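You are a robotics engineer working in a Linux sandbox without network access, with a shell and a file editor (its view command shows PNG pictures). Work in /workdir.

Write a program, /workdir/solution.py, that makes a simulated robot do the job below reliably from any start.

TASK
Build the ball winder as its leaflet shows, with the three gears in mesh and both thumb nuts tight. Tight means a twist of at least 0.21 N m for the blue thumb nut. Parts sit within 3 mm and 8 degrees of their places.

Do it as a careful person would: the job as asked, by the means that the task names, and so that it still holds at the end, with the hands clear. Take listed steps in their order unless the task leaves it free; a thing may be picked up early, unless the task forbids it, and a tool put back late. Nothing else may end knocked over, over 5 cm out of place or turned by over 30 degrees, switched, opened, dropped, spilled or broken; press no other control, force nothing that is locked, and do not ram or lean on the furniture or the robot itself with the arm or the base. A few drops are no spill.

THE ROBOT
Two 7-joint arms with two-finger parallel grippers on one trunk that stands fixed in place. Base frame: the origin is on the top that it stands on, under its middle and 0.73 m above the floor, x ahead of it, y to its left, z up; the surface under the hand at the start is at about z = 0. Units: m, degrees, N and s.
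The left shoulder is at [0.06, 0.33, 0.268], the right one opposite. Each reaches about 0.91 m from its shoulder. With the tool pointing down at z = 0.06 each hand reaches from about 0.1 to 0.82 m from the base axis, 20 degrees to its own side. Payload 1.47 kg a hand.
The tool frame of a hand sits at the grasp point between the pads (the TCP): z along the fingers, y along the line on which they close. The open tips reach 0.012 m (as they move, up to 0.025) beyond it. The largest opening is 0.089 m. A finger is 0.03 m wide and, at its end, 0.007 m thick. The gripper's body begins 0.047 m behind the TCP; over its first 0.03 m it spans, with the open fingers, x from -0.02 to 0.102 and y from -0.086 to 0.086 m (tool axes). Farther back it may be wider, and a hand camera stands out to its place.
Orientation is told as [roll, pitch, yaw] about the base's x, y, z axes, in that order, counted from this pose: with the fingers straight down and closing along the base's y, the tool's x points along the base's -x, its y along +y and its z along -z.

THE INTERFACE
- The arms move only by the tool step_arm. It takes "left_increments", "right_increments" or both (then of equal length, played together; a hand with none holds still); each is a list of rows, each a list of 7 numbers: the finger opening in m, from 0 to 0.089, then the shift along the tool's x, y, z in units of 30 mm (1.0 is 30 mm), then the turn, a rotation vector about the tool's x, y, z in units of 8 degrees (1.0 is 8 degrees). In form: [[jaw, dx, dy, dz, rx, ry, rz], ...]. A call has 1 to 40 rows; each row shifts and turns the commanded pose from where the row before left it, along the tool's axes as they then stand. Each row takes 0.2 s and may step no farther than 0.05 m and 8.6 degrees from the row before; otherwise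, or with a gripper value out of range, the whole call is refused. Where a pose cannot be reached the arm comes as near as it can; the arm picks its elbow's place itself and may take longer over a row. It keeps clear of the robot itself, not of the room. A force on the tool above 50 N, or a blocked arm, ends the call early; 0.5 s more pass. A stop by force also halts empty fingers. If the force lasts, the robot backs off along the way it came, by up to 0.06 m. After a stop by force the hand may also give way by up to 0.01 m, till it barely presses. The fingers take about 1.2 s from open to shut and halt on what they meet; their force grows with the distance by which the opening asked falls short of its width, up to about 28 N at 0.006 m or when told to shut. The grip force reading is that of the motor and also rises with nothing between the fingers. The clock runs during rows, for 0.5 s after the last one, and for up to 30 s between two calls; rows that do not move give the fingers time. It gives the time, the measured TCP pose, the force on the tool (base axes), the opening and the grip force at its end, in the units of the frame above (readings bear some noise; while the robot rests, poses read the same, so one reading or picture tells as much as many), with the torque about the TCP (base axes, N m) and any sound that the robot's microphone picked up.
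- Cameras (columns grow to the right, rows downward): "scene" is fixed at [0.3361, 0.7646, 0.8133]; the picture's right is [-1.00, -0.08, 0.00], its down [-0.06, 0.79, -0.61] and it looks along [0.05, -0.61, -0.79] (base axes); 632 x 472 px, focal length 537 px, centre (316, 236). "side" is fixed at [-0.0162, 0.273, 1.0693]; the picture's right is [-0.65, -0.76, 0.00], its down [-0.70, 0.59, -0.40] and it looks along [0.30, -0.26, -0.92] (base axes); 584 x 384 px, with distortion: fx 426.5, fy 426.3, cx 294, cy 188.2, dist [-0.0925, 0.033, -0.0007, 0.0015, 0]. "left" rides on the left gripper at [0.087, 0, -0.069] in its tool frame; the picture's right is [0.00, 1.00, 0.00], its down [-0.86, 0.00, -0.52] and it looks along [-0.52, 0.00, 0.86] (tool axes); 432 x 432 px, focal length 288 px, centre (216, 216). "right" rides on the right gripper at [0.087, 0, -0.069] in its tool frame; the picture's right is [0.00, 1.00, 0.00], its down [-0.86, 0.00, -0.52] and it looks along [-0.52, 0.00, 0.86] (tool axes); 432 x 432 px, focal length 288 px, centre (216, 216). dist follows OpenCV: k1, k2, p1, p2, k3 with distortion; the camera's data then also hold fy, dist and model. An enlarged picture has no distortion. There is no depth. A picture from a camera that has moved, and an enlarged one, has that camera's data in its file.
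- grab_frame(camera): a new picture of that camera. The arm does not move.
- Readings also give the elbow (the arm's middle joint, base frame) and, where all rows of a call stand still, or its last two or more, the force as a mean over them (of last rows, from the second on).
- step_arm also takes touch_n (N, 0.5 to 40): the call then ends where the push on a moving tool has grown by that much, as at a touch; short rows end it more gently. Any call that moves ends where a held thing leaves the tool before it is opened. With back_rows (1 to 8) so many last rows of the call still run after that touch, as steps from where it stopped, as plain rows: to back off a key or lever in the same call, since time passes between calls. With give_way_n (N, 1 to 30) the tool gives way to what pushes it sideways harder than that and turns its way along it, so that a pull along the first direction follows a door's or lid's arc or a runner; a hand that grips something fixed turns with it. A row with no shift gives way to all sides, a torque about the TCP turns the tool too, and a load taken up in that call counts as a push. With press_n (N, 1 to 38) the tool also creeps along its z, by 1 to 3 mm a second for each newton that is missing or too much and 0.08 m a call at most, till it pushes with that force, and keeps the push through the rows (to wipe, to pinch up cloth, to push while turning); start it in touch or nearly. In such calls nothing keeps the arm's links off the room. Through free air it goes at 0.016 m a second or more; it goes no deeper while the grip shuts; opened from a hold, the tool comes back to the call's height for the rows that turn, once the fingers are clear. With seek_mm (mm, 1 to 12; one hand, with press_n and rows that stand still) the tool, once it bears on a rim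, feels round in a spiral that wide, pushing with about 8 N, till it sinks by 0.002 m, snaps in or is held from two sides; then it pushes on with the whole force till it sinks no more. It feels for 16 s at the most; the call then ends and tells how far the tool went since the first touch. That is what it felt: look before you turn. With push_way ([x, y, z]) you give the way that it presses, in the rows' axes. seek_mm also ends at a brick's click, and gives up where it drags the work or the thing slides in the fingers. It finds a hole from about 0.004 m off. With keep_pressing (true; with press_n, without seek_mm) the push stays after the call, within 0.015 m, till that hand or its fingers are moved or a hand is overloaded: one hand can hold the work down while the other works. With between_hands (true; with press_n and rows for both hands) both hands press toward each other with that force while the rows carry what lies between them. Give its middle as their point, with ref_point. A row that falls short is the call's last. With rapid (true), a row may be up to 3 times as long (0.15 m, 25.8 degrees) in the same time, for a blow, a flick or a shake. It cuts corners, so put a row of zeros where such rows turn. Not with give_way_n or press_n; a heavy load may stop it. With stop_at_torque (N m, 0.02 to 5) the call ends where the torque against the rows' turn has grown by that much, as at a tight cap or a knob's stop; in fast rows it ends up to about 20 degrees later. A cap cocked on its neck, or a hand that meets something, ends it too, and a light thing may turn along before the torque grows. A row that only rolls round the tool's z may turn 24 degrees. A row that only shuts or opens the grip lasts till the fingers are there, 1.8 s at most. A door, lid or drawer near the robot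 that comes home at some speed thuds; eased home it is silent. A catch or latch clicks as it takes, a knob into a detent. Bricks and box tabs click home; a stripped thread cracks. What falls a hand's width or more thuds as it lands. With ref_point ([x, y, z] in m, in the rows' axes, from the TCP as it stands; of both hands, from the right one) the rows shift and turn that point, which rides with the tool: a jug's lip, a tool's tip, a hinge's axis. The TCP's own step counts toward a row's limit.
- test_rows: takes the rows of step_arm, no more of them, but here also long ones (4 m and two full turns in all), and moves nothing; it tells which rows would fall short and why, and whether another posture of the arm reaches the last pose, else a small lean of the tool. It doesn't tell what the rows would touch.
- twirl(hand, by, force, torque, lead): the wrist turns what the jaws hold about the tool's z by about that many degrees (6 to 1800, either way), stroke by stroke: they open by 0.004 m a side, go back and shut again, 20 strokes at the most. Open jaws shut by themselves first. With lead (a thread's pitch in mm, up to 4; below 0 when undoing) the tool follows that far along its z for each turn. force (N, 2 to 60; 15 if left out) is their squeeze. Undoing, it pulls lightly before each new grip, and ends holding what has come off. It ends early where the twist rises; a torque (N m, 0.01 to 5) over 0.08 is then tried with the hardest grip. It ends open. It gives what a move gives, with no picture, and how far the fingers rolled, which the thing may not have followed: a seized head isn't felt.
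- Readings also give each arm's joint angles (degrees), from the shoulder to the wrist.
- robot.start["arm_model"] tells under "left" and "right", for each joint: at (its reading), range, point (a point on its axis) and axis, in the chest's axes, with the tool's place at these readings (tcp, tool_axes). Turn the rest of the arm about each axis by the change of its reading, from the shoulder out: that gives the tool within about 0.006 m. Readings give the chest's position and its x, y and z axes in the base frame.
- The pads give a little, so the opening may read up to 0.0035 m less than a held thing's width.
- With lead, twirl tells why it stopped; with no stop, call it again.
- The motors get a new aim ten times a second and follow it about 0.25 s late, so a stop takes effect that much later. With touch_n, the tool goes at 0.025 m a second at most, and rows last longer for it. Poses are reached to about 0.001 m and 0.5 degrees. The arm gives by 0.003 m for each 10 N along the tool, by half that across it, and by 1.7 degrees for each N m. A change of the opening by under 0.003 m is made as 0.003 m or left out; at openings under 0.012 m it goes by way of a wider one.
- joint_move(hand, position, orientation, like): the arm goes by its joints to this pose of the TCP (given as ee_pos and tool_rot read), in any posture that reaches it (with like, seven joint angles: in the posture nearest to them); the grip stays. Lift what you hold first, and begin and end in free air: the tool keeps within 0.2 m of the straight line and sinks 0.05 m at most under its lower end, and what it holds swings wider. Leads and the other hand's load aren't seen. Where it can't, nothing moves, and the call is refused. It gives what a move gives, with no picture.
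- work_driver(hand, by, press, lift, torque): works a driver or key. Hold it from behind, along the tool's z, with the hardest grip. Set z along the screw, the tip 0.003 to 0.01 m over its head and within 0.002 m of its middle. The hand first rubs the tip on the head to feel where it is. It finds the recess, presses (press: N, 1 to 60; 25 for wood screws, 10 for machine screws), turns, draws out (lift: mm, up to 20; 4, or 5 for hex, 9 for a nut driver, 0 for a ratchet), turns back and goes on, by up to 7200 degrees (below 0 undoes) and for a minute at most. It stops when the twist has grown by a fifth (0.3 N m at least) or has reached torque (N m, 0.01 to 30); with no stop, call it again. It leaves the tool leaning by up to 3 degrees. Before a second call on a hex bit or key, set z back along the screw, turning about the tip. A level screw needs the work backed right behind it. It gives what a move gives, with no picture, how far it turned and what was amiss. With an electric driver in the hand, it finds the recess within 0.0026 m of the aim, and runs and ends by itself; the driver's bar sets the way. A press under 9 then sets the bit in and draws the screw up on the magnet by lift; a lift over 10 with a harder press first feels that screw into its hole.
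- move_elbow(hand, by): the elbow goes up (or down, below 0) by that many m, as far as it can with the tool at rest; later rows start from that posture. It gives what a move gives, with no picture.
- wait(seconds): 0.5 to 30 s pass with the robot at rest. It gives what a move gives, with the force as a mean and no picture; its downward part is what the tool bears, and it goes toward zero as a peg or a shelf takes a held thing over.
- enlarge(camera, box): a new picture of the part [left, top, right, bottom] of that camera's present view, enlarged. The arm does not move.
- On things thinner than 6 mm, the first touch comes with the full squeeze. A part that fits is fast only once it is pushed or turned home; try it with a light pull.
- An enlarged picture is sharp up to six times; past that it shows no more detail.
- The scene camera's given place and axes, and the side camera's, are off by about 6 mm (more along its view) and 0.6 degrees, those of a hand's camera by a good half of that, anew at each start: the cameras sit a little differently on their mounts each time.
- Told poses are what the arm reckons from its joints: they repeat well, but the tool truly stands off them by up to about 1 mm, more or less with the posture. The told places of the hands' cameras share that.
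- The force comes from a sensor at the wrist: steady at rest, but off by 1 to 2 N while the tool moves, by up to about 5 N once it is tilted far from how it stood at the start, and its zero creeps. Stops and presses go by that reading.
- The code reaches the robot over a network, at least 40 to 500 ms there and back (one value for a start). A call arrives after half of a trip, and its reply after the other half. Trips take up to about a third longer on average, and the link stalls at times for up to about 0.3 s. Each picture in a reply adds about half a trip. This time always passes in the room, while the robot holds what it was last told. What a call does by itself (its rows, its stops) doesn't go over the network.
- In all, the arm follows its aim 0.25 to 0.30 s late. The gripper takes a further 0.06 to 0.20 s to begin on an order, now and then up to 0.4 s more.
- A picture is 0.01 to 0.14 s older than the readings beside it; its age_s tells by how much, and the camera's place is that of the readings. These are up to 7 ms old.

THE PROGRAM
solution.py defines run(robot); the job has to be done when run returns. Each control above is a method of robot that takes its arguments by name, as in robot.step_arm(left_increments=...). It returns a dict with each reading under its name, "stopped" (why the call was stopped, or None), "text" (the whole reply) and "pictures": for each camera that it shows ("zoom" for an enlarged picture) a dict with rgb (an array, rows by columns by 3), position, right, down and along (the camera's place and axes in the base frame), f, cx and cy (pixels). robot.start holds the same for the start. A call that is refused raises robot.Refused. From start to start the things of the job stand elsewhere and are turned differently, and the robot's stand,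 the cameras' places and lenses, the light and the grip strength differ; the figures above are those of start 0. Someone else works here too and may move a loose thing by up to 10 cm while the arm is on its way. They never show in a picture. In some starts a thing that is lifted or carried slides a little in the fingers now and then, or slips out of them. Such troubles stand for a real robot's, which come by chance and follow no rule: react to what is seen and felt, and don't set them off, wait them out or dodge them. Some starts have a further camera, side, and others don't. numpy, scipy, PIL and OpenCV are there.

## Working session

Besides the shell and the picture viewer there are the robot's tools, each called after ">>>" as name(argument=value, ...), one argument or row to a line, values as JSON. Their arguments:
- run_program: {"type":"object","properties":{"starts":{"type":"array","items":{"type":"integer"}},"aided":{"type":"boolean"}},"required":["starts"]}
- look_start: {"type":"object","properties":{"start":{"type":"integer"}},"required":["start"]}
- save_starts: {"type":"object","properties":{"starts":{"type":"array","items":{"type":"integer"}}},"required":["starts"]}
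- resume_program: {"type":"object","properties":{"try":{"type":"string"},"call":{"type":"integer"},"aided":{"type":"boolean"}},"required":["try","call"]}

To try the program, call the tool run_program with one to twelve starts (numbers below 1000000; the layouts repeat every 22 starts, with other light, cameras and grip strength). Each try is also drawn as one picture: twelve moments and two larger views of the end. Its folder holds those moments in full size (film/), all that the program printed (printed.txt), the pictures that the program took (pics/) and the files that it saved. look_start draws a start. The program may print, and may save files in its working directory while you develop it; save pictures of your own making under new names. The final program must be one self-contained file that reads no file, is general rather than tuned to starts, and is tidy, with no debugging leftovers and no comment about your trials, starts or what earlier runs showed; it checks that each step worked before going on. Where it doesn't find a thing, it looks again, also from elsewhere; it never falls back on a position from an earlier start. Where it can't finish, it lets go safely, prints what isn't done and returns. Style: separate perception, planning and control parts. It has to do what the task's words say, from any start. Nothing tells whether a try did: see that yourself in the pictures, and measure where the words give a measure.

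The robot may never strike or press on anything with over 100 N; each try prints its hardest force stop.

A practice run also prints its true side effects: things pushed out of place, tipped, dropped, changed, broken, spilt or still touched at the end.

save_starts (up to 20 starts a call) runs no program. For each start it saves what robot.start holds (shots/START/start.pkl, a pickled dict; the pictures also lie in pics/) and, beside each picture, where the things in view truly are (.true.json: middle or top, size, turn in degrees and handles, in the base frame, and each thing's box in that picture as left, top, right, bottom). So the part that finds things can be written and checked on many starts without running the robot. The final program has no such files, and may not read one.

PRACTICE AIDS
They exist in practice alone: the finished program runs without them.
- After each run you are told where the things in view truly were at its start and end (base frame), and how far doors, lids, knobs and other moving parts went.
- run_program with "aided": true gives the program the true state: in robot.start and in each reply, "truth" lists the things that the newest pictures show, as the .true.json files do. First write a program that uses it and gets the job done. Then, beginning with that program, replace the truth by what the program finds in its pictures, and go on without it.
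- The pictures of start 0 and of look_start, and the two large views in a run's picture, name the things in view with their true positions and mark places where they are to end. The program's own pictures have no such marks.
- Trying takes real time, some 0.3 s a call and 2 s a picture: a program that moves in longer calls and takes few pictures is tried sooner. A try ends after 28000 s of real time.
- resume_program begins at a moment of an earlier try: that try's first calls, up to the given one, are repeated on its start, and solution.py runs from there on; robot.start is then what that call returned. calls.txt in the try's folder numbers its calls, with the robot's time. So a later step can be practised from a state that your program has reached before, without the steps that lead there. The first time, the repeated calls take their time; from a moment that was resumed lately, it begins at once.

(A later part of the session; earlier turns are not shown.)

View /workdir/start0/pics/000_scene.png

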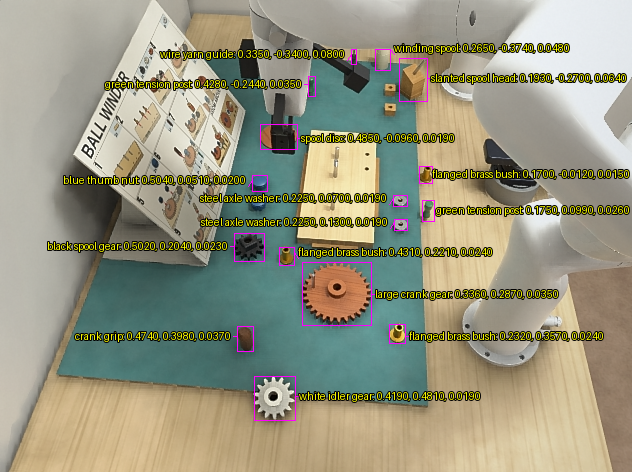

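```bash
cd /workdir; ls; ls v | head -50; ls runs; cat dev/t21.py dev/t31.py dev/rp.py dev/rv.py dev/ed.py dev/load.py dev/par.sh; cat runs/020*/notes.txt | tail -60
```

```text
dev
pics
runs
shots
solution.py
start0
v
a.png
b.png
inv109.png
inv112.png
inv113.png
inv115.png
inv119.png
inv120.png
inv121.png
inv123.png
inv126.png
inv129.png
inv130.png
inv131.png
leaf.png
scene_0.png
scene_12.png
scene_18.png
scene_6.png
003_start0
004_start0
005_start0
006_start0
007_start0
008_start0
009_start109
009_start120
009_start131
010_start112
010_start113
010_start115
010_start119
010_start121
010_start123
010_start126
010_start129
010_start130
011_start0
011_start1
011_start3
012_start0
012_start1
013_start1
014_start0
014_start3
014_start4
015_start3
016_start3
017_start0
018_start1
019_start3
020_start5
020_start6
020_start7
020_start8
from load import *; load(globals()); exec(open('dbg.py').read())
np.set_printoptions(precision=2,suppress=True,linewidth=170)
S=start(0); arms={h:Arm(S['arm_model'][h],np.array(S['chest position'])) for h in HANDS}
KN={k.name:k for k in KINDS}
def bench(n):
    base,parts=pickle.load(open(f'bench{n}.pkl','rb'))
    b=Bench();b.base=base;b.parts=[Part(KN[k],p) for k,p in parts];return b
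OTHER={'left':'right','right':'left'}
def parkq(h):
    sg=1 if h=='left' else -1
    q0=np.array(S[OTHER[h]+'_joint angles'])
    return Space(arms[h],[slab((-1000,1000),(-1000,1000),(-200,200))],arms[OTHER[h]],q0).postures(make_pose([0.3,sg*0.38,0.38],tool_down(0,10)))[0][0]
PARK={h:parkq(h) for h in HANDS}
def pitch_of(in_part): return angle_between(in_part[:3,2],-EZ)
def spaces_for(b,part): return {h:Space(arms[h],b.blocks(part),arms[OTHER[h]],PARK[OTHER[h]]) for h in HANDS}
def desc(tr): return ('%s cost %.1f pitch %.0f lean %.0f'%(tr.hand,tr.cost,pitch_of(tr.in_part),angle_between(tr.pick.contact[:3,2],-EZ)) if tr else 'NONE')
if __name__=='__main__':
  for n in [int(a) for a in sys.argv[1:]] or [109]:
    b=bench(n);print('==',n)
    for st in STEPS:
        seat=st.seat(b);t=time.time();res=[];steep=0 if st.kind is NUT else 180
        for part in b.of_kind(st.kind,'loose'):
            e=Errand(spaces_for(b,part),part);tr=e.to(seat,steep)
            res.append((tr.cost if tr else NEVER,tr,part,e))
        c,tr,part,e=min(res,key=lambda r:r[0])
        if len(sys.argv)<=2 or not tr or c>7 or pitch_of(tr.in_part)>20:
          print('%-28s'%st.title,fmt(part.pose),'|',desc(tr),'%.1fs'%(time.time()-t))
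        if not tr:
            tr=e.by_way_of(free_spots(b,part),seat,steep);print('     staged',desc(tr),fmt(tr.seat.poses[0]) if tr else '','%.1fs'%(time.time()-t))
        part.pose=seat.poses[0];part.state='fitted'
from t21 import *
from collections import Counter
def why(space,kind,pose,in_part,width):
    tool=pose@in_part;lean=angle_between(tool[:3,2],-EZ)
    if lean>=MOST_LEAN: return None
    ob=space.obstacles
    for op in (width-MM,width+JAW_PLAY):
        d=ob.distances(apply(tool,jaw_cloud(op).fine));
        if d.min()<0.9*MM: return 'hit%d'%d.min(0).argmin()
    if not len(space.postures(tool,step=5)[0]): return 'posture'
    s=Site(space,kind,[pose],30*MM*EZ,True)
    contact=tool;empty,loaded=jaw_cloud(width+JAW_PLAY),loaded_cloud(kind,inverse(in_part),width)
    withdrawn,lifted=withdrawal(kind,pose,contact,width),shifted(contact,s.lift)
    ew=[contact,withdrawn,aloft(space,withdrawn,empty)];lw=[contact,lifted,aloft(space,lifted,loaded)]
    own=Obstacles([b.at(pose) for b in kind.blocks])
    for i,(th,cl,way) in enumerate(((ob,empty,ew),(own,empty,ew),(ob,jaw_cloud(width),lw[:2]),(ob,loaded,lw[1:]))):
        if th.clearance(cl,between(way),2*MM)<0.8*MM: return 'way%d'%i
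    return 'OK' if s._visit(pose,in_part,width) else 'follow'
def case(n,kind,xy):
    b=bench(n);part=min(b.of_kind(kind),key=lambda p:distance(p.pose[:2,3]*1000,xy))
    for st in STEPS:
        if st.kind is kind: break
        p=[q for q in b.of_kind(st.kind,'loose')][0];p.pose=st.seat(b).poses[0];p.state='fitted'
    sp=spaces_for(b,part);print('==',n,kind.name,fmt(part.pose))
    for pitch in range(-165,181,15):
        if abs(abs(pitch)-part.tilt)<66:
            print(pitch,len(grips_for(kind,pitch)),{h:dict(Counter(w for g in grips_for(kind,pitch) for a in g.azimuths for w in [why(sp[h],kind,part.pose,g.at(a),g.width)] if w)) for h in HANDS})
    return b,part,sp
if __name__=='__main__':
  for c in ((120,BUSH,(428,385)),(109,BUSH,(167,0)),(109,NUT,(152,-357)),(113,NUT,(132,26))): case(*c)
import pickle,glob,cv2
def replies(run):
    out=[]
    with open(glob.glob(f'/workdir/runs/*{run}/replies.pkl')[-1],'rb') as f:
        while True:
            try: out.append(pickle.load(f))
            except EOFError: break
    return out
def calls(run): return [r for r in replies(run) if r[0]!='refused']
def side(run,names,cols=None,sz=None):
    import numpy as np
    d=glob.glob(f'/workdir/runs/*{run}')[-1]
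    ims=[cv2.imread(f) for n in names for f in sorted(glob.glob(f'{d}/{n}*.jpg'))]
    if sz: ims=[cv2.resize(i,(sz,sz),interpolation=cv2.INTER_AREA) for i in ims]
    cols=cols or len(ims)
    while len(ims)%cols: ims.append(ims[0]*0)
    cv2.imwrite('/workdir/v/a.png',np.vstack([np.hstack(ims[i:i+cols]) for i in range(0,len(ims),cols)]))
# rebuild the Views of a run from replies.pkl
from load import *; load(globals()); exec(open('/workdir/dev/dbg.py').read())
import rp,re
np.set_printoptions(precision=2,suppress=True,linewidth=170)
def parse(s):
    m=re.search(r'\(([-\d.]+) ([-\d.]+) ([-\d.]+)\) tilt ([-\d.]+)@([-\d.]+) yaw ([-\d.]+)',s);x,y,z,t,h,yaw=map(float,m.groups())
    R=swing(EZ,turn(EZ,h)@turn(EY,t)@EZ) if t>1e-6 else np.eye(3)
    best=min(np.arange(-180,180,0.05),key=lambda a:abs(wrap(heading(R@[np.cos(np.radians(a)),np.sin(np.radians(a)),0])-yaw)))
    return make_pose(np.array([x,y,z])*MM,R@turn(EZ,best))
class Run:
    def __init__(s,run):
        s.dir=glob.glob(f'/workdir/runs/*{run}')[-1]; s.calls=rp.calls(run); s.notes=open(s.dir+'/notes.txt').read().splitlines()
        s.optics={}
        if os.path.exists(s.dir+'/optics.pkl'):
            for h,(m,g,b) in pickle.load(open(s.dir+'/optics.pkl','rb')).items(): s.optics[h]=Optics(m,g,b)
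        else:
          for l in s.notes:
            if ' calibrated ' in l:
                h=l.split()[2];a,b=re.findall(r'\([^)]*\) tilt \S+ yaw \S+',l);s.optics[h]=Optics(parse(b),np.ones(3),parse(a))
    def reading(s,n):
        while 'left_ee_pos' not in s.calls[n][2]: n-=1
        return s.calls[n][2]
    def view(s,n,fingers=True):
        c,a,r=s.calls[n];h=a['camera'];p=r['pictures']['zoom' if c=='enlarge' else h];p=dict(p,rgb=cv2.imdecode(p['rgb'],1))
        v=View(p,s.optics[h])
        return View(p,s.optics[h],[(finger_shape(int(s.reading(n)[h+'_opening']/MM)),v.tool)] if fingers else [])
    def pics(s,a,b): return [n for n in range(a,b+1) if s.calls[n][0] in('enlarge','grab_frame')]
def sub(f,a,b,n=1):
    f='/workdir/dev/src/'+f
    s=open(f).read(); assert s.count(a)>=1,(f,a[:60]); assert n!=1 or s.count(a)==1,('many',f,a[:60]); open(f,'w').write(s.replace(a,b))
def between(f,a,b,new):
    f='/workdir/dev/src/'+f
    s=open(f).read(); i=s.index(a); j=s.index(b,i) if b else len(s); open(f,'w').write(s[:i]+new+s[j:])
import glob,pickle,sys,os,json,time
def load(g,upto=None):
    for f in sorted(glob.glob('/workdir/dev/src/*.py')):
        if upto and os.path.basename(f)[:2]>upto: break
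        exec(compile(open(f).read(),f,'exec'),g)
export OMP_NUM_THREADS=1 OPENBLAS_NUM_THREADS=1
python3 $1 109 120 131 119 123 130 > /tmp/o1 2>&1 &
python3 $1 112 121 129 113 115 126 > /tmp/o2 2>&1; wait; cat /tmp/o1 /tmp/o2
#284 lined up (-0.24 -0.09 45.51) tilt 0.21@115 yaw 0.2 F [-0.1  0.  -0.2]
#285 slid (-0.35 0.03 -0.09) tilt 0.13@134 yaw 0.2 dF [-0.5  0.2  2.3] None
#290 seated idler gear score 0.00 support 0.78 (-0.90 -0.40 0.24) tilt 0.14@-94 yaw 0.2
#290 ===== spool gear
#290 plan spool gear left cost 1.3 (0.00 0.00 38.48) tilt 180.00@0 yaw -90.0
#296 remeasure spool gear 1 score 0.71 support 0.69 (253.19 296.23 9.07) tilt 0.33@-73 yaw 34.4 -> (253.22 296.77 8.75) tilt 0.13@120 yaw 34.5
#296    final (253.23 296.77 9.43) tilt 0.00@120 yaw 34.5
#299 remeasure spool gear 2 score 0.73 support 0.68 (253.23 296.77 9.43) tilt 0.00@120 yaw 34.5 -> (253.12 296.89 8.81) tilt 0.18@109 yaw 34.5
#299    final (253.03 297.01 9.43) tilt 0.00@111 yaw 34.4
#302 gripped spool gear opening 24.0 of 24.0 (0.35 0.21 38.67) tilt 179.86@135 yaw -90.0
#305 in hand spool gear support 0.76 [0.18 -0.46 1.52] [ 0.25 -0.14 -0.03] sd [0.08 0.03 0.10] [0.13 0.15 0.1 ]
#307 REFUSED joint_move it found no way there; nothing moved
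#316 in hand spool gear support 0.75 [0.16 -0.02 -0.11] [-0.1  -0.24 -0.04] sd [0.09 0.03 0.10] [0.13 0.16 0.1 ]
#317 sight support 0.62 [-0.71 -1.10 0.49] sd [0.07 0.09 0.15]
#318 lined up (0.14 -0.18 28.74) tilt 0.19@147 yaw -0.0 F [-0.4 -0.1 -0.2]
#319 slid (0.15 -0.63 -0.96) tilt 0.26@128 yaw -0.0 dF [0.1 0.4 2.4] None
#324 seated spool gear score 0.00 support 0.65 (-1.26 0.39 -0.27) tilt 0.13@32 yaw 0.0
#324 ===== washer on the idler axle
#324 plan washer on the idler axle right cost 1.8 (0.00 0.00 23.44) tilt 180.00@0 yaw 180.0
#334 remeasure washer 1 score 0.72 support 0.64 (224.03 79.50 17.35) tilt 0.06@-25 yaw 0.0 -> (224.22 79.92 17.16) tilt 2.25@9 yaw -0.0
#334    final (224.35 79.94 16.69) tilt 0.00@18 yaw 0.0
#337 remeasure washer 2 score 0.74 support 0.69 (224.35 79.94 16.69) tilt 0.00@18 yaw 0.0 -> (224.25 79.87 16.69) tilt 0.12@178 yaw 0.0
#337    final (224.03 79.82 16.69) tilt 0.00@-171 yaw 0.0
#340 gripped washer opening 26.0 of 26.0 (0.03 -0.18 23.71) tilt 179.90@-0 yaw -179.9
#343 in hand washer support 0.85 [-0.69 -0.05 0.15] [ 0.26 -0.18 -0.  ] sd [0.13 0.02 0.15] [0.15 0.17 0.29]
#349 in hand washer support 0.80 [-0.03 -0.03 -0.02] [-0.12  0.16 -0.01] sd [0.13 0.02 0.15] [0.15 0.17 0.29]
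#350 sight support 0.62 [0.29 -0.93 -0.33] sd [0.06 0.07 0.13]
#351 lined up (-0.38 0.23 17.10) tilt 0.18@-123 yaw 0.1 F [-0.9  0.7  0. ]
#352 slid (0.18 0.51 0.40) tilt 0.18@-123 yaw -0.0 dF [ 0.  -0.2 -0.2] None
#357 seated washer score 0.00 support 0.66 (0.46 -0.36 -1.03) tilt 0.35@-25 yaw 0.0
#357 ===== washer on the crank axle
#357 plan washer on the crank axle right cost 1.8 (0.00 0.00 23.44) tilt 180.00@0 yaw 180.0
#361 remeasure washer 1 score 0.71 support 0.64 (223.95 19.50 17.41) tilt 0.06@-29 yaw 0.0 -> (224.28 19.97 17.23) tilt 2.34@13 yaw -0.0
#361    final (224.42 19.99 16.69) tilt 0.00@17 yaw 0.0
#364 remeasure washer 2 score 0.74 support 0.70 (224.42 19.99 16.69) tilt 0.00@17 yaw 0.0 -> (224.40 20.13 16.76) tilt 0.04@-172 yaw 0.0
#364    final (224.33 20.24 16.69) tilt 0.00@-165 yaw 0.0
#367 gripped washer opening 26.0 of 26.0 (-0.33 -0.20 23.41) tilt 179.90@90 yaw 179.9
#370 in hand washer support 0.86 [-0.62 -0.11 0.35] [-0.4  -0.27  0.01] sd [0.13 0.02 0.15] [0.15 0.17 0.29]
#378 in hand washer support 0.85 [-0.17 -0.00 0.15] [0.04 0.14 0.02] sd [0.13 0.02 0.15] [0.14 0.16 0.29]
#379 sight support 0.58 [0.06 0.01 -0.23] sd [0.07 0.06 0.14]
#380 lined up (0.30 0.13 17.93) tilt 0.24@78 yaw 0.1 F [-0.6  0.6 -0.6]
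#381 slid (-0.19 0.34 0.03) tilt 0.24@78 yaw 0.0 dF [-0.2  0.2  0.4] None
#386 seated washer score 0.00 support 0.81 (0.19 0.31 -1.69) tilt 0.26@-11 yaw 0.0
#386 ===== thumb nut on the idler axle
#386 plan thumb nut on the idler axle right cost 0.2 (0.00 0.00 29.34) tilt 180.00@0 yaw 150.0
#393 remeasure thumb nut 1 score 0.75 support 0.59 (404.03 -250.93 9.17) tilt 0.03@-94 yaw -0.0 -> (404.71 -250.68 9.05) tilt 0.45@-63 yaw 0.0
#393    final (404.85 -250.83 8.69) tilt 0.00@-52 yaw 0.0
#396 remeasure thumb nut 2 score 0.74 support 0.57 (404.85 -250.83 8.69) tilt 0.00@-52 yaw 0.0 -> (404.67 -250.77 8.64) tilt 0.21@-76 yaw 0.0
#396    final (404.58 -250.85 8.69) tilt 0.00@-53 yaw 0.0
#399 gripped thumb nut opening 28.8 of 29.0 (-0.01 -0.05 29.61) tilt 180.00@-157 yaw 150.2
#402 in hand thumb nut support 0.65 [-0.36 -0.29 0.44] [0.55 0.13 0.02] sd [0.14 0.03 0.13] [0.18 0.15 0.3 ]
#410 in hand thumb nut support 0.74 [-0.29 0.08 0.32] [-0.23  0.14  0.01] sd [0.13 0.03 0.13] [0.22 0.17 0.3 ]
#411 sight support 0.54 [-0.06 -0.33 -0.39] sd [0.06 0.08 0.13]
#412 lined up (-0.19 -0.27 16.22) tilt 0.26@95 yaw -0.0 F [-0.9  0.6  0. ]
#413 slid (0.11 -0.37 6.82) tilt 0.26@95 yaw 0.1 dF [ 0.5 -0.2  0.4] stopped in row 10 (right hand): the force on the tool changed by as much as was asked; the commanded pose now lies on the row's line, as far along as the tool got
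#414 twirl (-0.88 -1.31 3.62) tilt 0.34@-39 yaw -69.7 None
#415 twirl (-1.02 -0.83 0.63) tilt 0.68@9 yaw -79.9 None
#416 twirl (-0.04 -0.03 -0.19) tilt 0.73@15 yaw 18.1 the twist at the wrist rose to the torque asked for
#421 seated thumb nut score 0.00 support 0.80 (0.28 0.10 -0.34) tilt 0.58@-8 yaw 0.0
#421 ===== thumb nut on the crank axle
```

View /workdir/v/leaf.png

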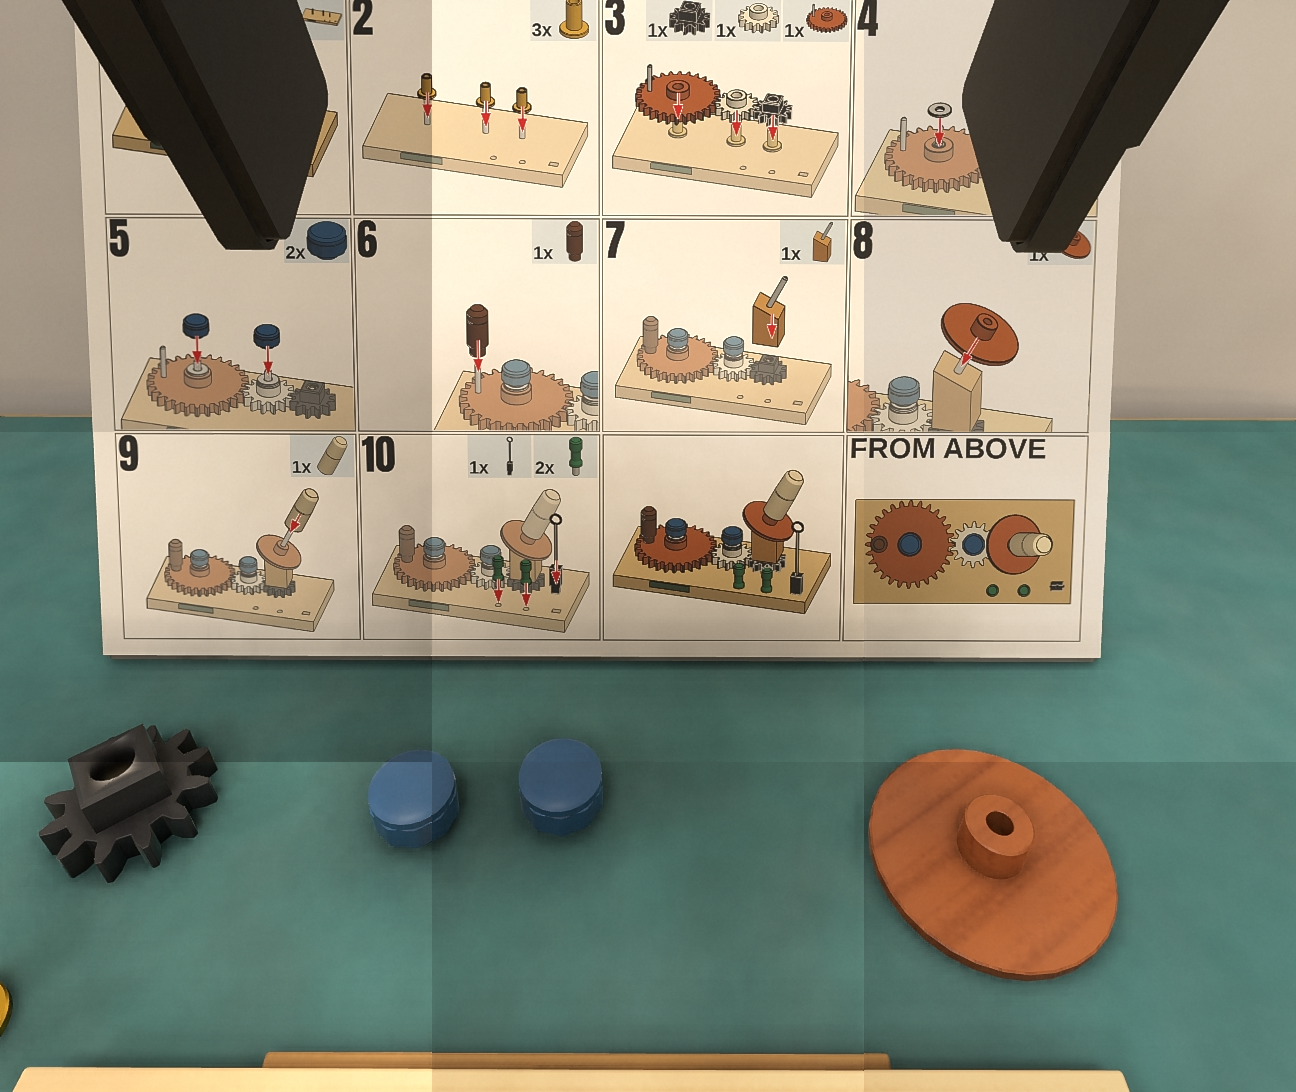

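```bash
cd /workdir; tail -12 runs/020_start5/notes.txt; tail -12 runs/020_start5/trace.txt | cut -c1-330; tail -8 runs/020_start6/notes.txt; tail -8 runs/020_start6/trace.txt | cut -c1-400; cat dev/dbg.py; ls runs/020_start5 | head -20
```

```text
#427 gripped thumb nut opening 30.0 of 29.0 (-0.53 -0.15 29.45) tilt 179.86@-45 yaw -119.9
#430 in hand thumb nut support 0.61 [-0.16 0.09 0.86] [-0.17  0.12 -0.01] sd [0.10 0.02 0.10] [0.21 0.18 0.3 ]
#434 POSTURE [ 29.   3.  19. 120.  -1.  57. -21.] [ 17.   4.  30. 120.  -2.  57. -20.]
#439 in hand thumb nut support 0.69 [0.08 -0.02 -0.09] [-0.04  0.03 -0.  ] sd [0.10 0.02 0.09] [0.16 0.13 0.3 ]
#440 sight support 0.50 [0.40 0.09 -0.01] sd [0.05 0.09 0.13]
#441 lined up (0.22 -0.07 16.35) tilt 0.19@161 yaw -0.0 F [-0.5  0.1 -0.1]
#442 slid (-0.10 0.09 6.75) tilt 0.10@173 yaw -0.0 dF [ 0.5 -0.2  0.9] stopped in row 10 (right hand): the force on the tool changed by as much as was asked; the commanded pose now lies on the row's line, as far along as the tool got
#443 twirl (0.00 -0.16 1.74) tilt 1.46@87 yaw 70.3 None
#444 twirl (-0.59 0.59 -0.15) tilt 1.87@54 yaw 70.2 None
#445 twirl (-1.03 -0.39 -0.93) tilt 1.43@51 yaw 141.4 the twist at the wrist rose to the torque asked for
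#450 seated thumb nut score 0.00 support 0.77 (0.02 -0.29 -0.49) tilt 0.54@-139 yaw -0.0
#450 ===== thumb nut on the crank axle
#441 821.2 step_arm right 2 {} [304.30 77.00 108.80] [-0.5, -0.1, 15.1] F [-0.5, 0.1, -0.1] M [0.01, -0.08, 0.01] jaw 0.03 28.0 None 
#442 824.1 step_arm right 15 {'touch_n': 6} [304.20 77.30 99.20] [-0.4, -0.1, 15.1] F [0.0, -0.1, 0.8] M [0.04, 0.0, 0.04] jaw 0.03 28.0 stopped in row 10 (right hand): the force on the tool changed by as much as was asked; the commanded pose now lies on the row's line, as far along as the tool got 
#443 891.0 twirl right 0 {'by': 1800, 'lead': 1.25, 'torque': 0.3} [305.10 76.90 94.20] [0.7, 1.0, 85.4] F [-0.2, -0.1, 0.0] M [0.04, -0.04, 0.02] jaw 0.0448 0.2 None 
   TEXT fingers rolled: 1190.0 | strokes: 7
#444 954.9 twirl right 0 {'by': 1800, 'lead': 1.25, 'torque': 0.3} [305.60 77.50 92.30] [1.5, 0.4, 85.3] F [-0.1, -0.4, 0.0] M [0.09, -0.01, 0.02] jaw 0.0448 0.0 None 
   TEXT fingers rolled: 900.0 | strokes: 6
#445 979.4 twirl right 0 {'by': 1800, 'lead': 1.25, 'torque': 0.3} [305.10 77.20 91.50] [0.4, -1.3, 156.5] F [0.0, -0.2, -0.2] M [0.05, 0.0, 0.02] jaw 0.0448 0.0 the twist at the wrist rose to the torque asked for 
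   TEXT fingers rolled: 85.0 | strokes: 3 | stopped: the twist at the wrist rose to the torque asked for
#446 980.8 step_arm right 1 {} [305.10 77.20 91.50] [0.4, -1.3, 156.4] F [0.2, -0.3, -0.1] M [0.07, 0.02, 0.02] jaw 0.0388 0.0 None 
#447 982.3 step_arm right 3 {} [305.80 77.00 118.60] [0.3, -1.3, 156.4] F [0.0, -0.5, -0.2] M [0.1, 0.0, 0.01] jaw 0.0388 0.0 None 
#448 984.0 step_arm right 4 {} [305.60 76.90 184.50] [0.3, -1.3, 156.4] F [-0.3, -0.3, 0.2] M [0.08, -0.05, 0.01] jaw 0.0388 0.2 None 
#449 985.5 wait right 0 {'seconds': 0.6} [305.40 77.10 184.20] [0.4, -1.3, 156.5] F [-0.2, -0.4, -0.1] M [0.08, -0.04, 0.02] jaw 0.0388 0.0 None 
#158 ===== bush on the idler axle
#158 plan bush on the idler axle left cost 0.1 (0.00 0.00 31.40) tilt 180.00@0 yaw -30.0
#162 remeasure brass bush 1 score 0.80 support 0.66 (529.60 291.04 9.30) tilt 0.08@126 yaw 0.0 -> (527.78 292.35 8.98) tilt 0.89@-42 yaw 0.0
#162    final (528.40 291.90 10.35) tilt 0.00@-126 yaw -0.0
#165 remeasure brass bush 2 score 0.81 support 0.74 (528.40 291.90 10.35) tilt 0.00@-126 yaw -0.0 -> (528.18 291.84 9.87) tilt 0.26@-31 yaw 0.0
#165    final (528.33 291.58 10.35) tilt 0.00@123 yaw -0.0
#168 gripped brass bush opening 13.2 of 14.0 (-0.18 -0.51 31.85) tilt 179.90@-91 yaw -30.1
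#171 in hand brass bush support 0.87 [0.89 0.32 0.79] [ 0.04 -0.2   0.  ] sd [0.12 0.06 0.14] [0.25 0.17 0.3 ]
#166 320.7 step_arm left 1 {} [528.40 291.30 75.70] [0.3, 0.1, 149.9] F [0.4, 0.0, 0.1] M [0.01, 0.05, -0.01] jaw 0.0238 0.0 None 
#167 323.5 step_arm left 9 {'touch_n': 6} [528.10 291.10 42.00] [-0.1, 0.0, 149.9] F [0.0, 0.2, -0.1] M [-0.02, -0.02, -0.01] jaw 0.0238 0.0 None 
#168 325.3 step_arm left 1 {} [528.20 291.00 42.20] [-0.1, 0.0, 149.9] F [0.1, 0.1, 0.6] M [-0.01, 0.0, -0.01] jaw 0.0132 28.3 None 
#169 326.8 step_arm left 3 {} [527.70 291.40 72.30] [-0.2, 0.0, 149.9] F [0.0, -0.1, -0.5] M [0.02, -0.02, -0.01] jaw 0.0132 27.8 None 
#170 328.3 wait left 0 {'seconds': 0.6} [527.80 291.40 72.10] [-0.2, 0.0, 149.9] F [0.1, -0.2, -0.4] M [0.05, -0.01, -0.02] jaw 0.0132 27.6 None 
#172 331.3 step_arm left 7 {} [528.10 291.50 193.70] [-0.2, -0.1, 150.0] F [0.0, -0.3, -0.1] M [0.07, -0.01, -0.01] jaw 0.0132 27.6 None 
#173 333.7 joint_move left 0 {} [499.30 178.40 184.70] [0.2, -1.0, 140.5] F [0.0, -0.2, 0.1] M [0.02, 0.0, -0.01] jaw 0.0 23.3 stopped (left hand): the held thing left the tool; the commanded pose is now the measured one 
   TEXT heard: thud | stopped (left hand): the held thing left the tool; the commanded pose is now the measured one
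def draw(view,items,up=2,occ=(),label=None):
    im=cv2.resize(view.rgb[...,::-1],None,fx=up,fy=up,interpolation=cv2.INTER_CUBIC).copy()
    for shape,pose in items:
        e=expected_edges(view,shape,pose,screens_before(view,shape,pose,occ))
        for p,o in zip(e.pixels,e.outline):
            cv2.circle(im,tuple((((p+0.5)*up-0.5)*16).round().astype(int).tolist()),14,(255,0,255) if o else (255,80,0),-1,cv2.LINE_AA,4)
    if label: cv2.putText(im,label,(3,14),0,0.45,(0,255,255),1)
    return im
def montage(ims,cols,name='/workdir/v/a.png',sz=None):
    ims=[cv2.resize(i,(sz,sz),interpolation=cv2.INTER_AREA) if sz else i for i in ims]
    while len(ims)%cols: ims.append(np.zeros_like(ims[0]))
    cv2.imwrite(name,np.vstack([np.hstack(ims[i:i+cols]) for i in range(0,len(ims),cols)]))
def fmt(pose):
    z=pose[:3,2]
    return '(%.2f %.2f %.2f) tilt %.2f@%.0f yaw %.2f'%(*(pose[:3,3]*1000),angle_between(z,EZ),heading(z),heading(pose[:3,0]))
def ortho(view,z,xr=(-0.25,0.85),yr=(-0.95,0.8),res=0.002,grid=0.1):
    X,Y=np.meshgrid(np.arange(xr[1],xr[0],-res),np.arange(yr[1],yr[0],-res),indexing='ij')
    px=view.project(np.stack([X,Y,np.full_like(X,z)],-1))
    im=sample(view.rgb,px)[...,::-1].copy(); im[~view.inside(px)]=0
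    if grid:
        for x in np.arange(np.ceil(xr[0]/grid)*grid,xr[1],grid):
            v=int(round((xr[1]-x)/res)); cv2.line(im,(0,v),(9999,v),(255,100,0),1); cv2.putText(im,'%.2f'%x,(2,v-2),0,0.35,(0,255,255),1)
        for y in np.arange(np.ceil(yr[0]/grid)*grid,yr[1],grid):
            u=int(round((yr[1]-y)/res)); cv2.line(im,(u,0),(u,9999),(255,100,0),1); cv2.putText(im,'%.2f'%y,(u+2,10),0,0.35,(0,255,255),1)
    return im
def start(n): return pickle.load(open(f'/workdir/shots/{n}/start.pkl','rb'))
def dataset(n):
    f=glob.glob(f'/workdir/runs/0*_start{n}/data.pkl')[0]
    log,truth,am,chest=pickle.load(open(f,'rb'))
    out=[]
    for name,h,pic,tool,q,op,oq,tr in log:
        pic=dict(pic,rgb=cv2.imdecode(pic['png'],1))
        out.append(dict(name=name,hand=h,pic=pic,tool=tool,q=q,op=op,oq=oq,truth=tr))
    return out,truth,am,chest
SETS=[109,120,131,119,123,130,112,121,129,113,115,126]
TK={'flanged brass bush':BUSH,'large crank gear':CRANK_GEAR,'white idler gear':IDLER,'black spool gear':SPOOL_GEAR,'steel axle washer':WASHER,'blue thumb nut':NUT,'crank grip':CRANK_GRIP,'slanted spool head':HEAD,'spool disc':DISC,'winding spool':SPOOL,'wire yarn guide':GUIDE,'green tension post':POST}
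def scr(l): return [(finger_shape(int(round(l['op']/MM))),l['tool'])]
def tpose(t):
    k=TK[t['name']];P=make_pose([t['centre'][0],t['centre'][1],t['foot_top_z'][0]+0.0003],turn(EZ,t['yaw']+(360/28 if k is IDLER else 0)))
    return P@make_pose([-0.0039,0,0]) if k is HEAD else P
calls.txt
film
film.png
notes.txt
o0114_loose.jpg
o0117_loose.jpg
o0123_held.jpg
o0131_held.jpg
o0132_sight.jpg
o0139_seated.jpg
o0145_loose.jpg
o0154_study0.jpg
o0154_study1.jpg
o0154_study2.jpg
o0161_loose.jpg
o0164_loose.jpg
o0170_held.jpg
o0182_held.jpg
o0183_sight.jpg
o0193_seated.jpg
```

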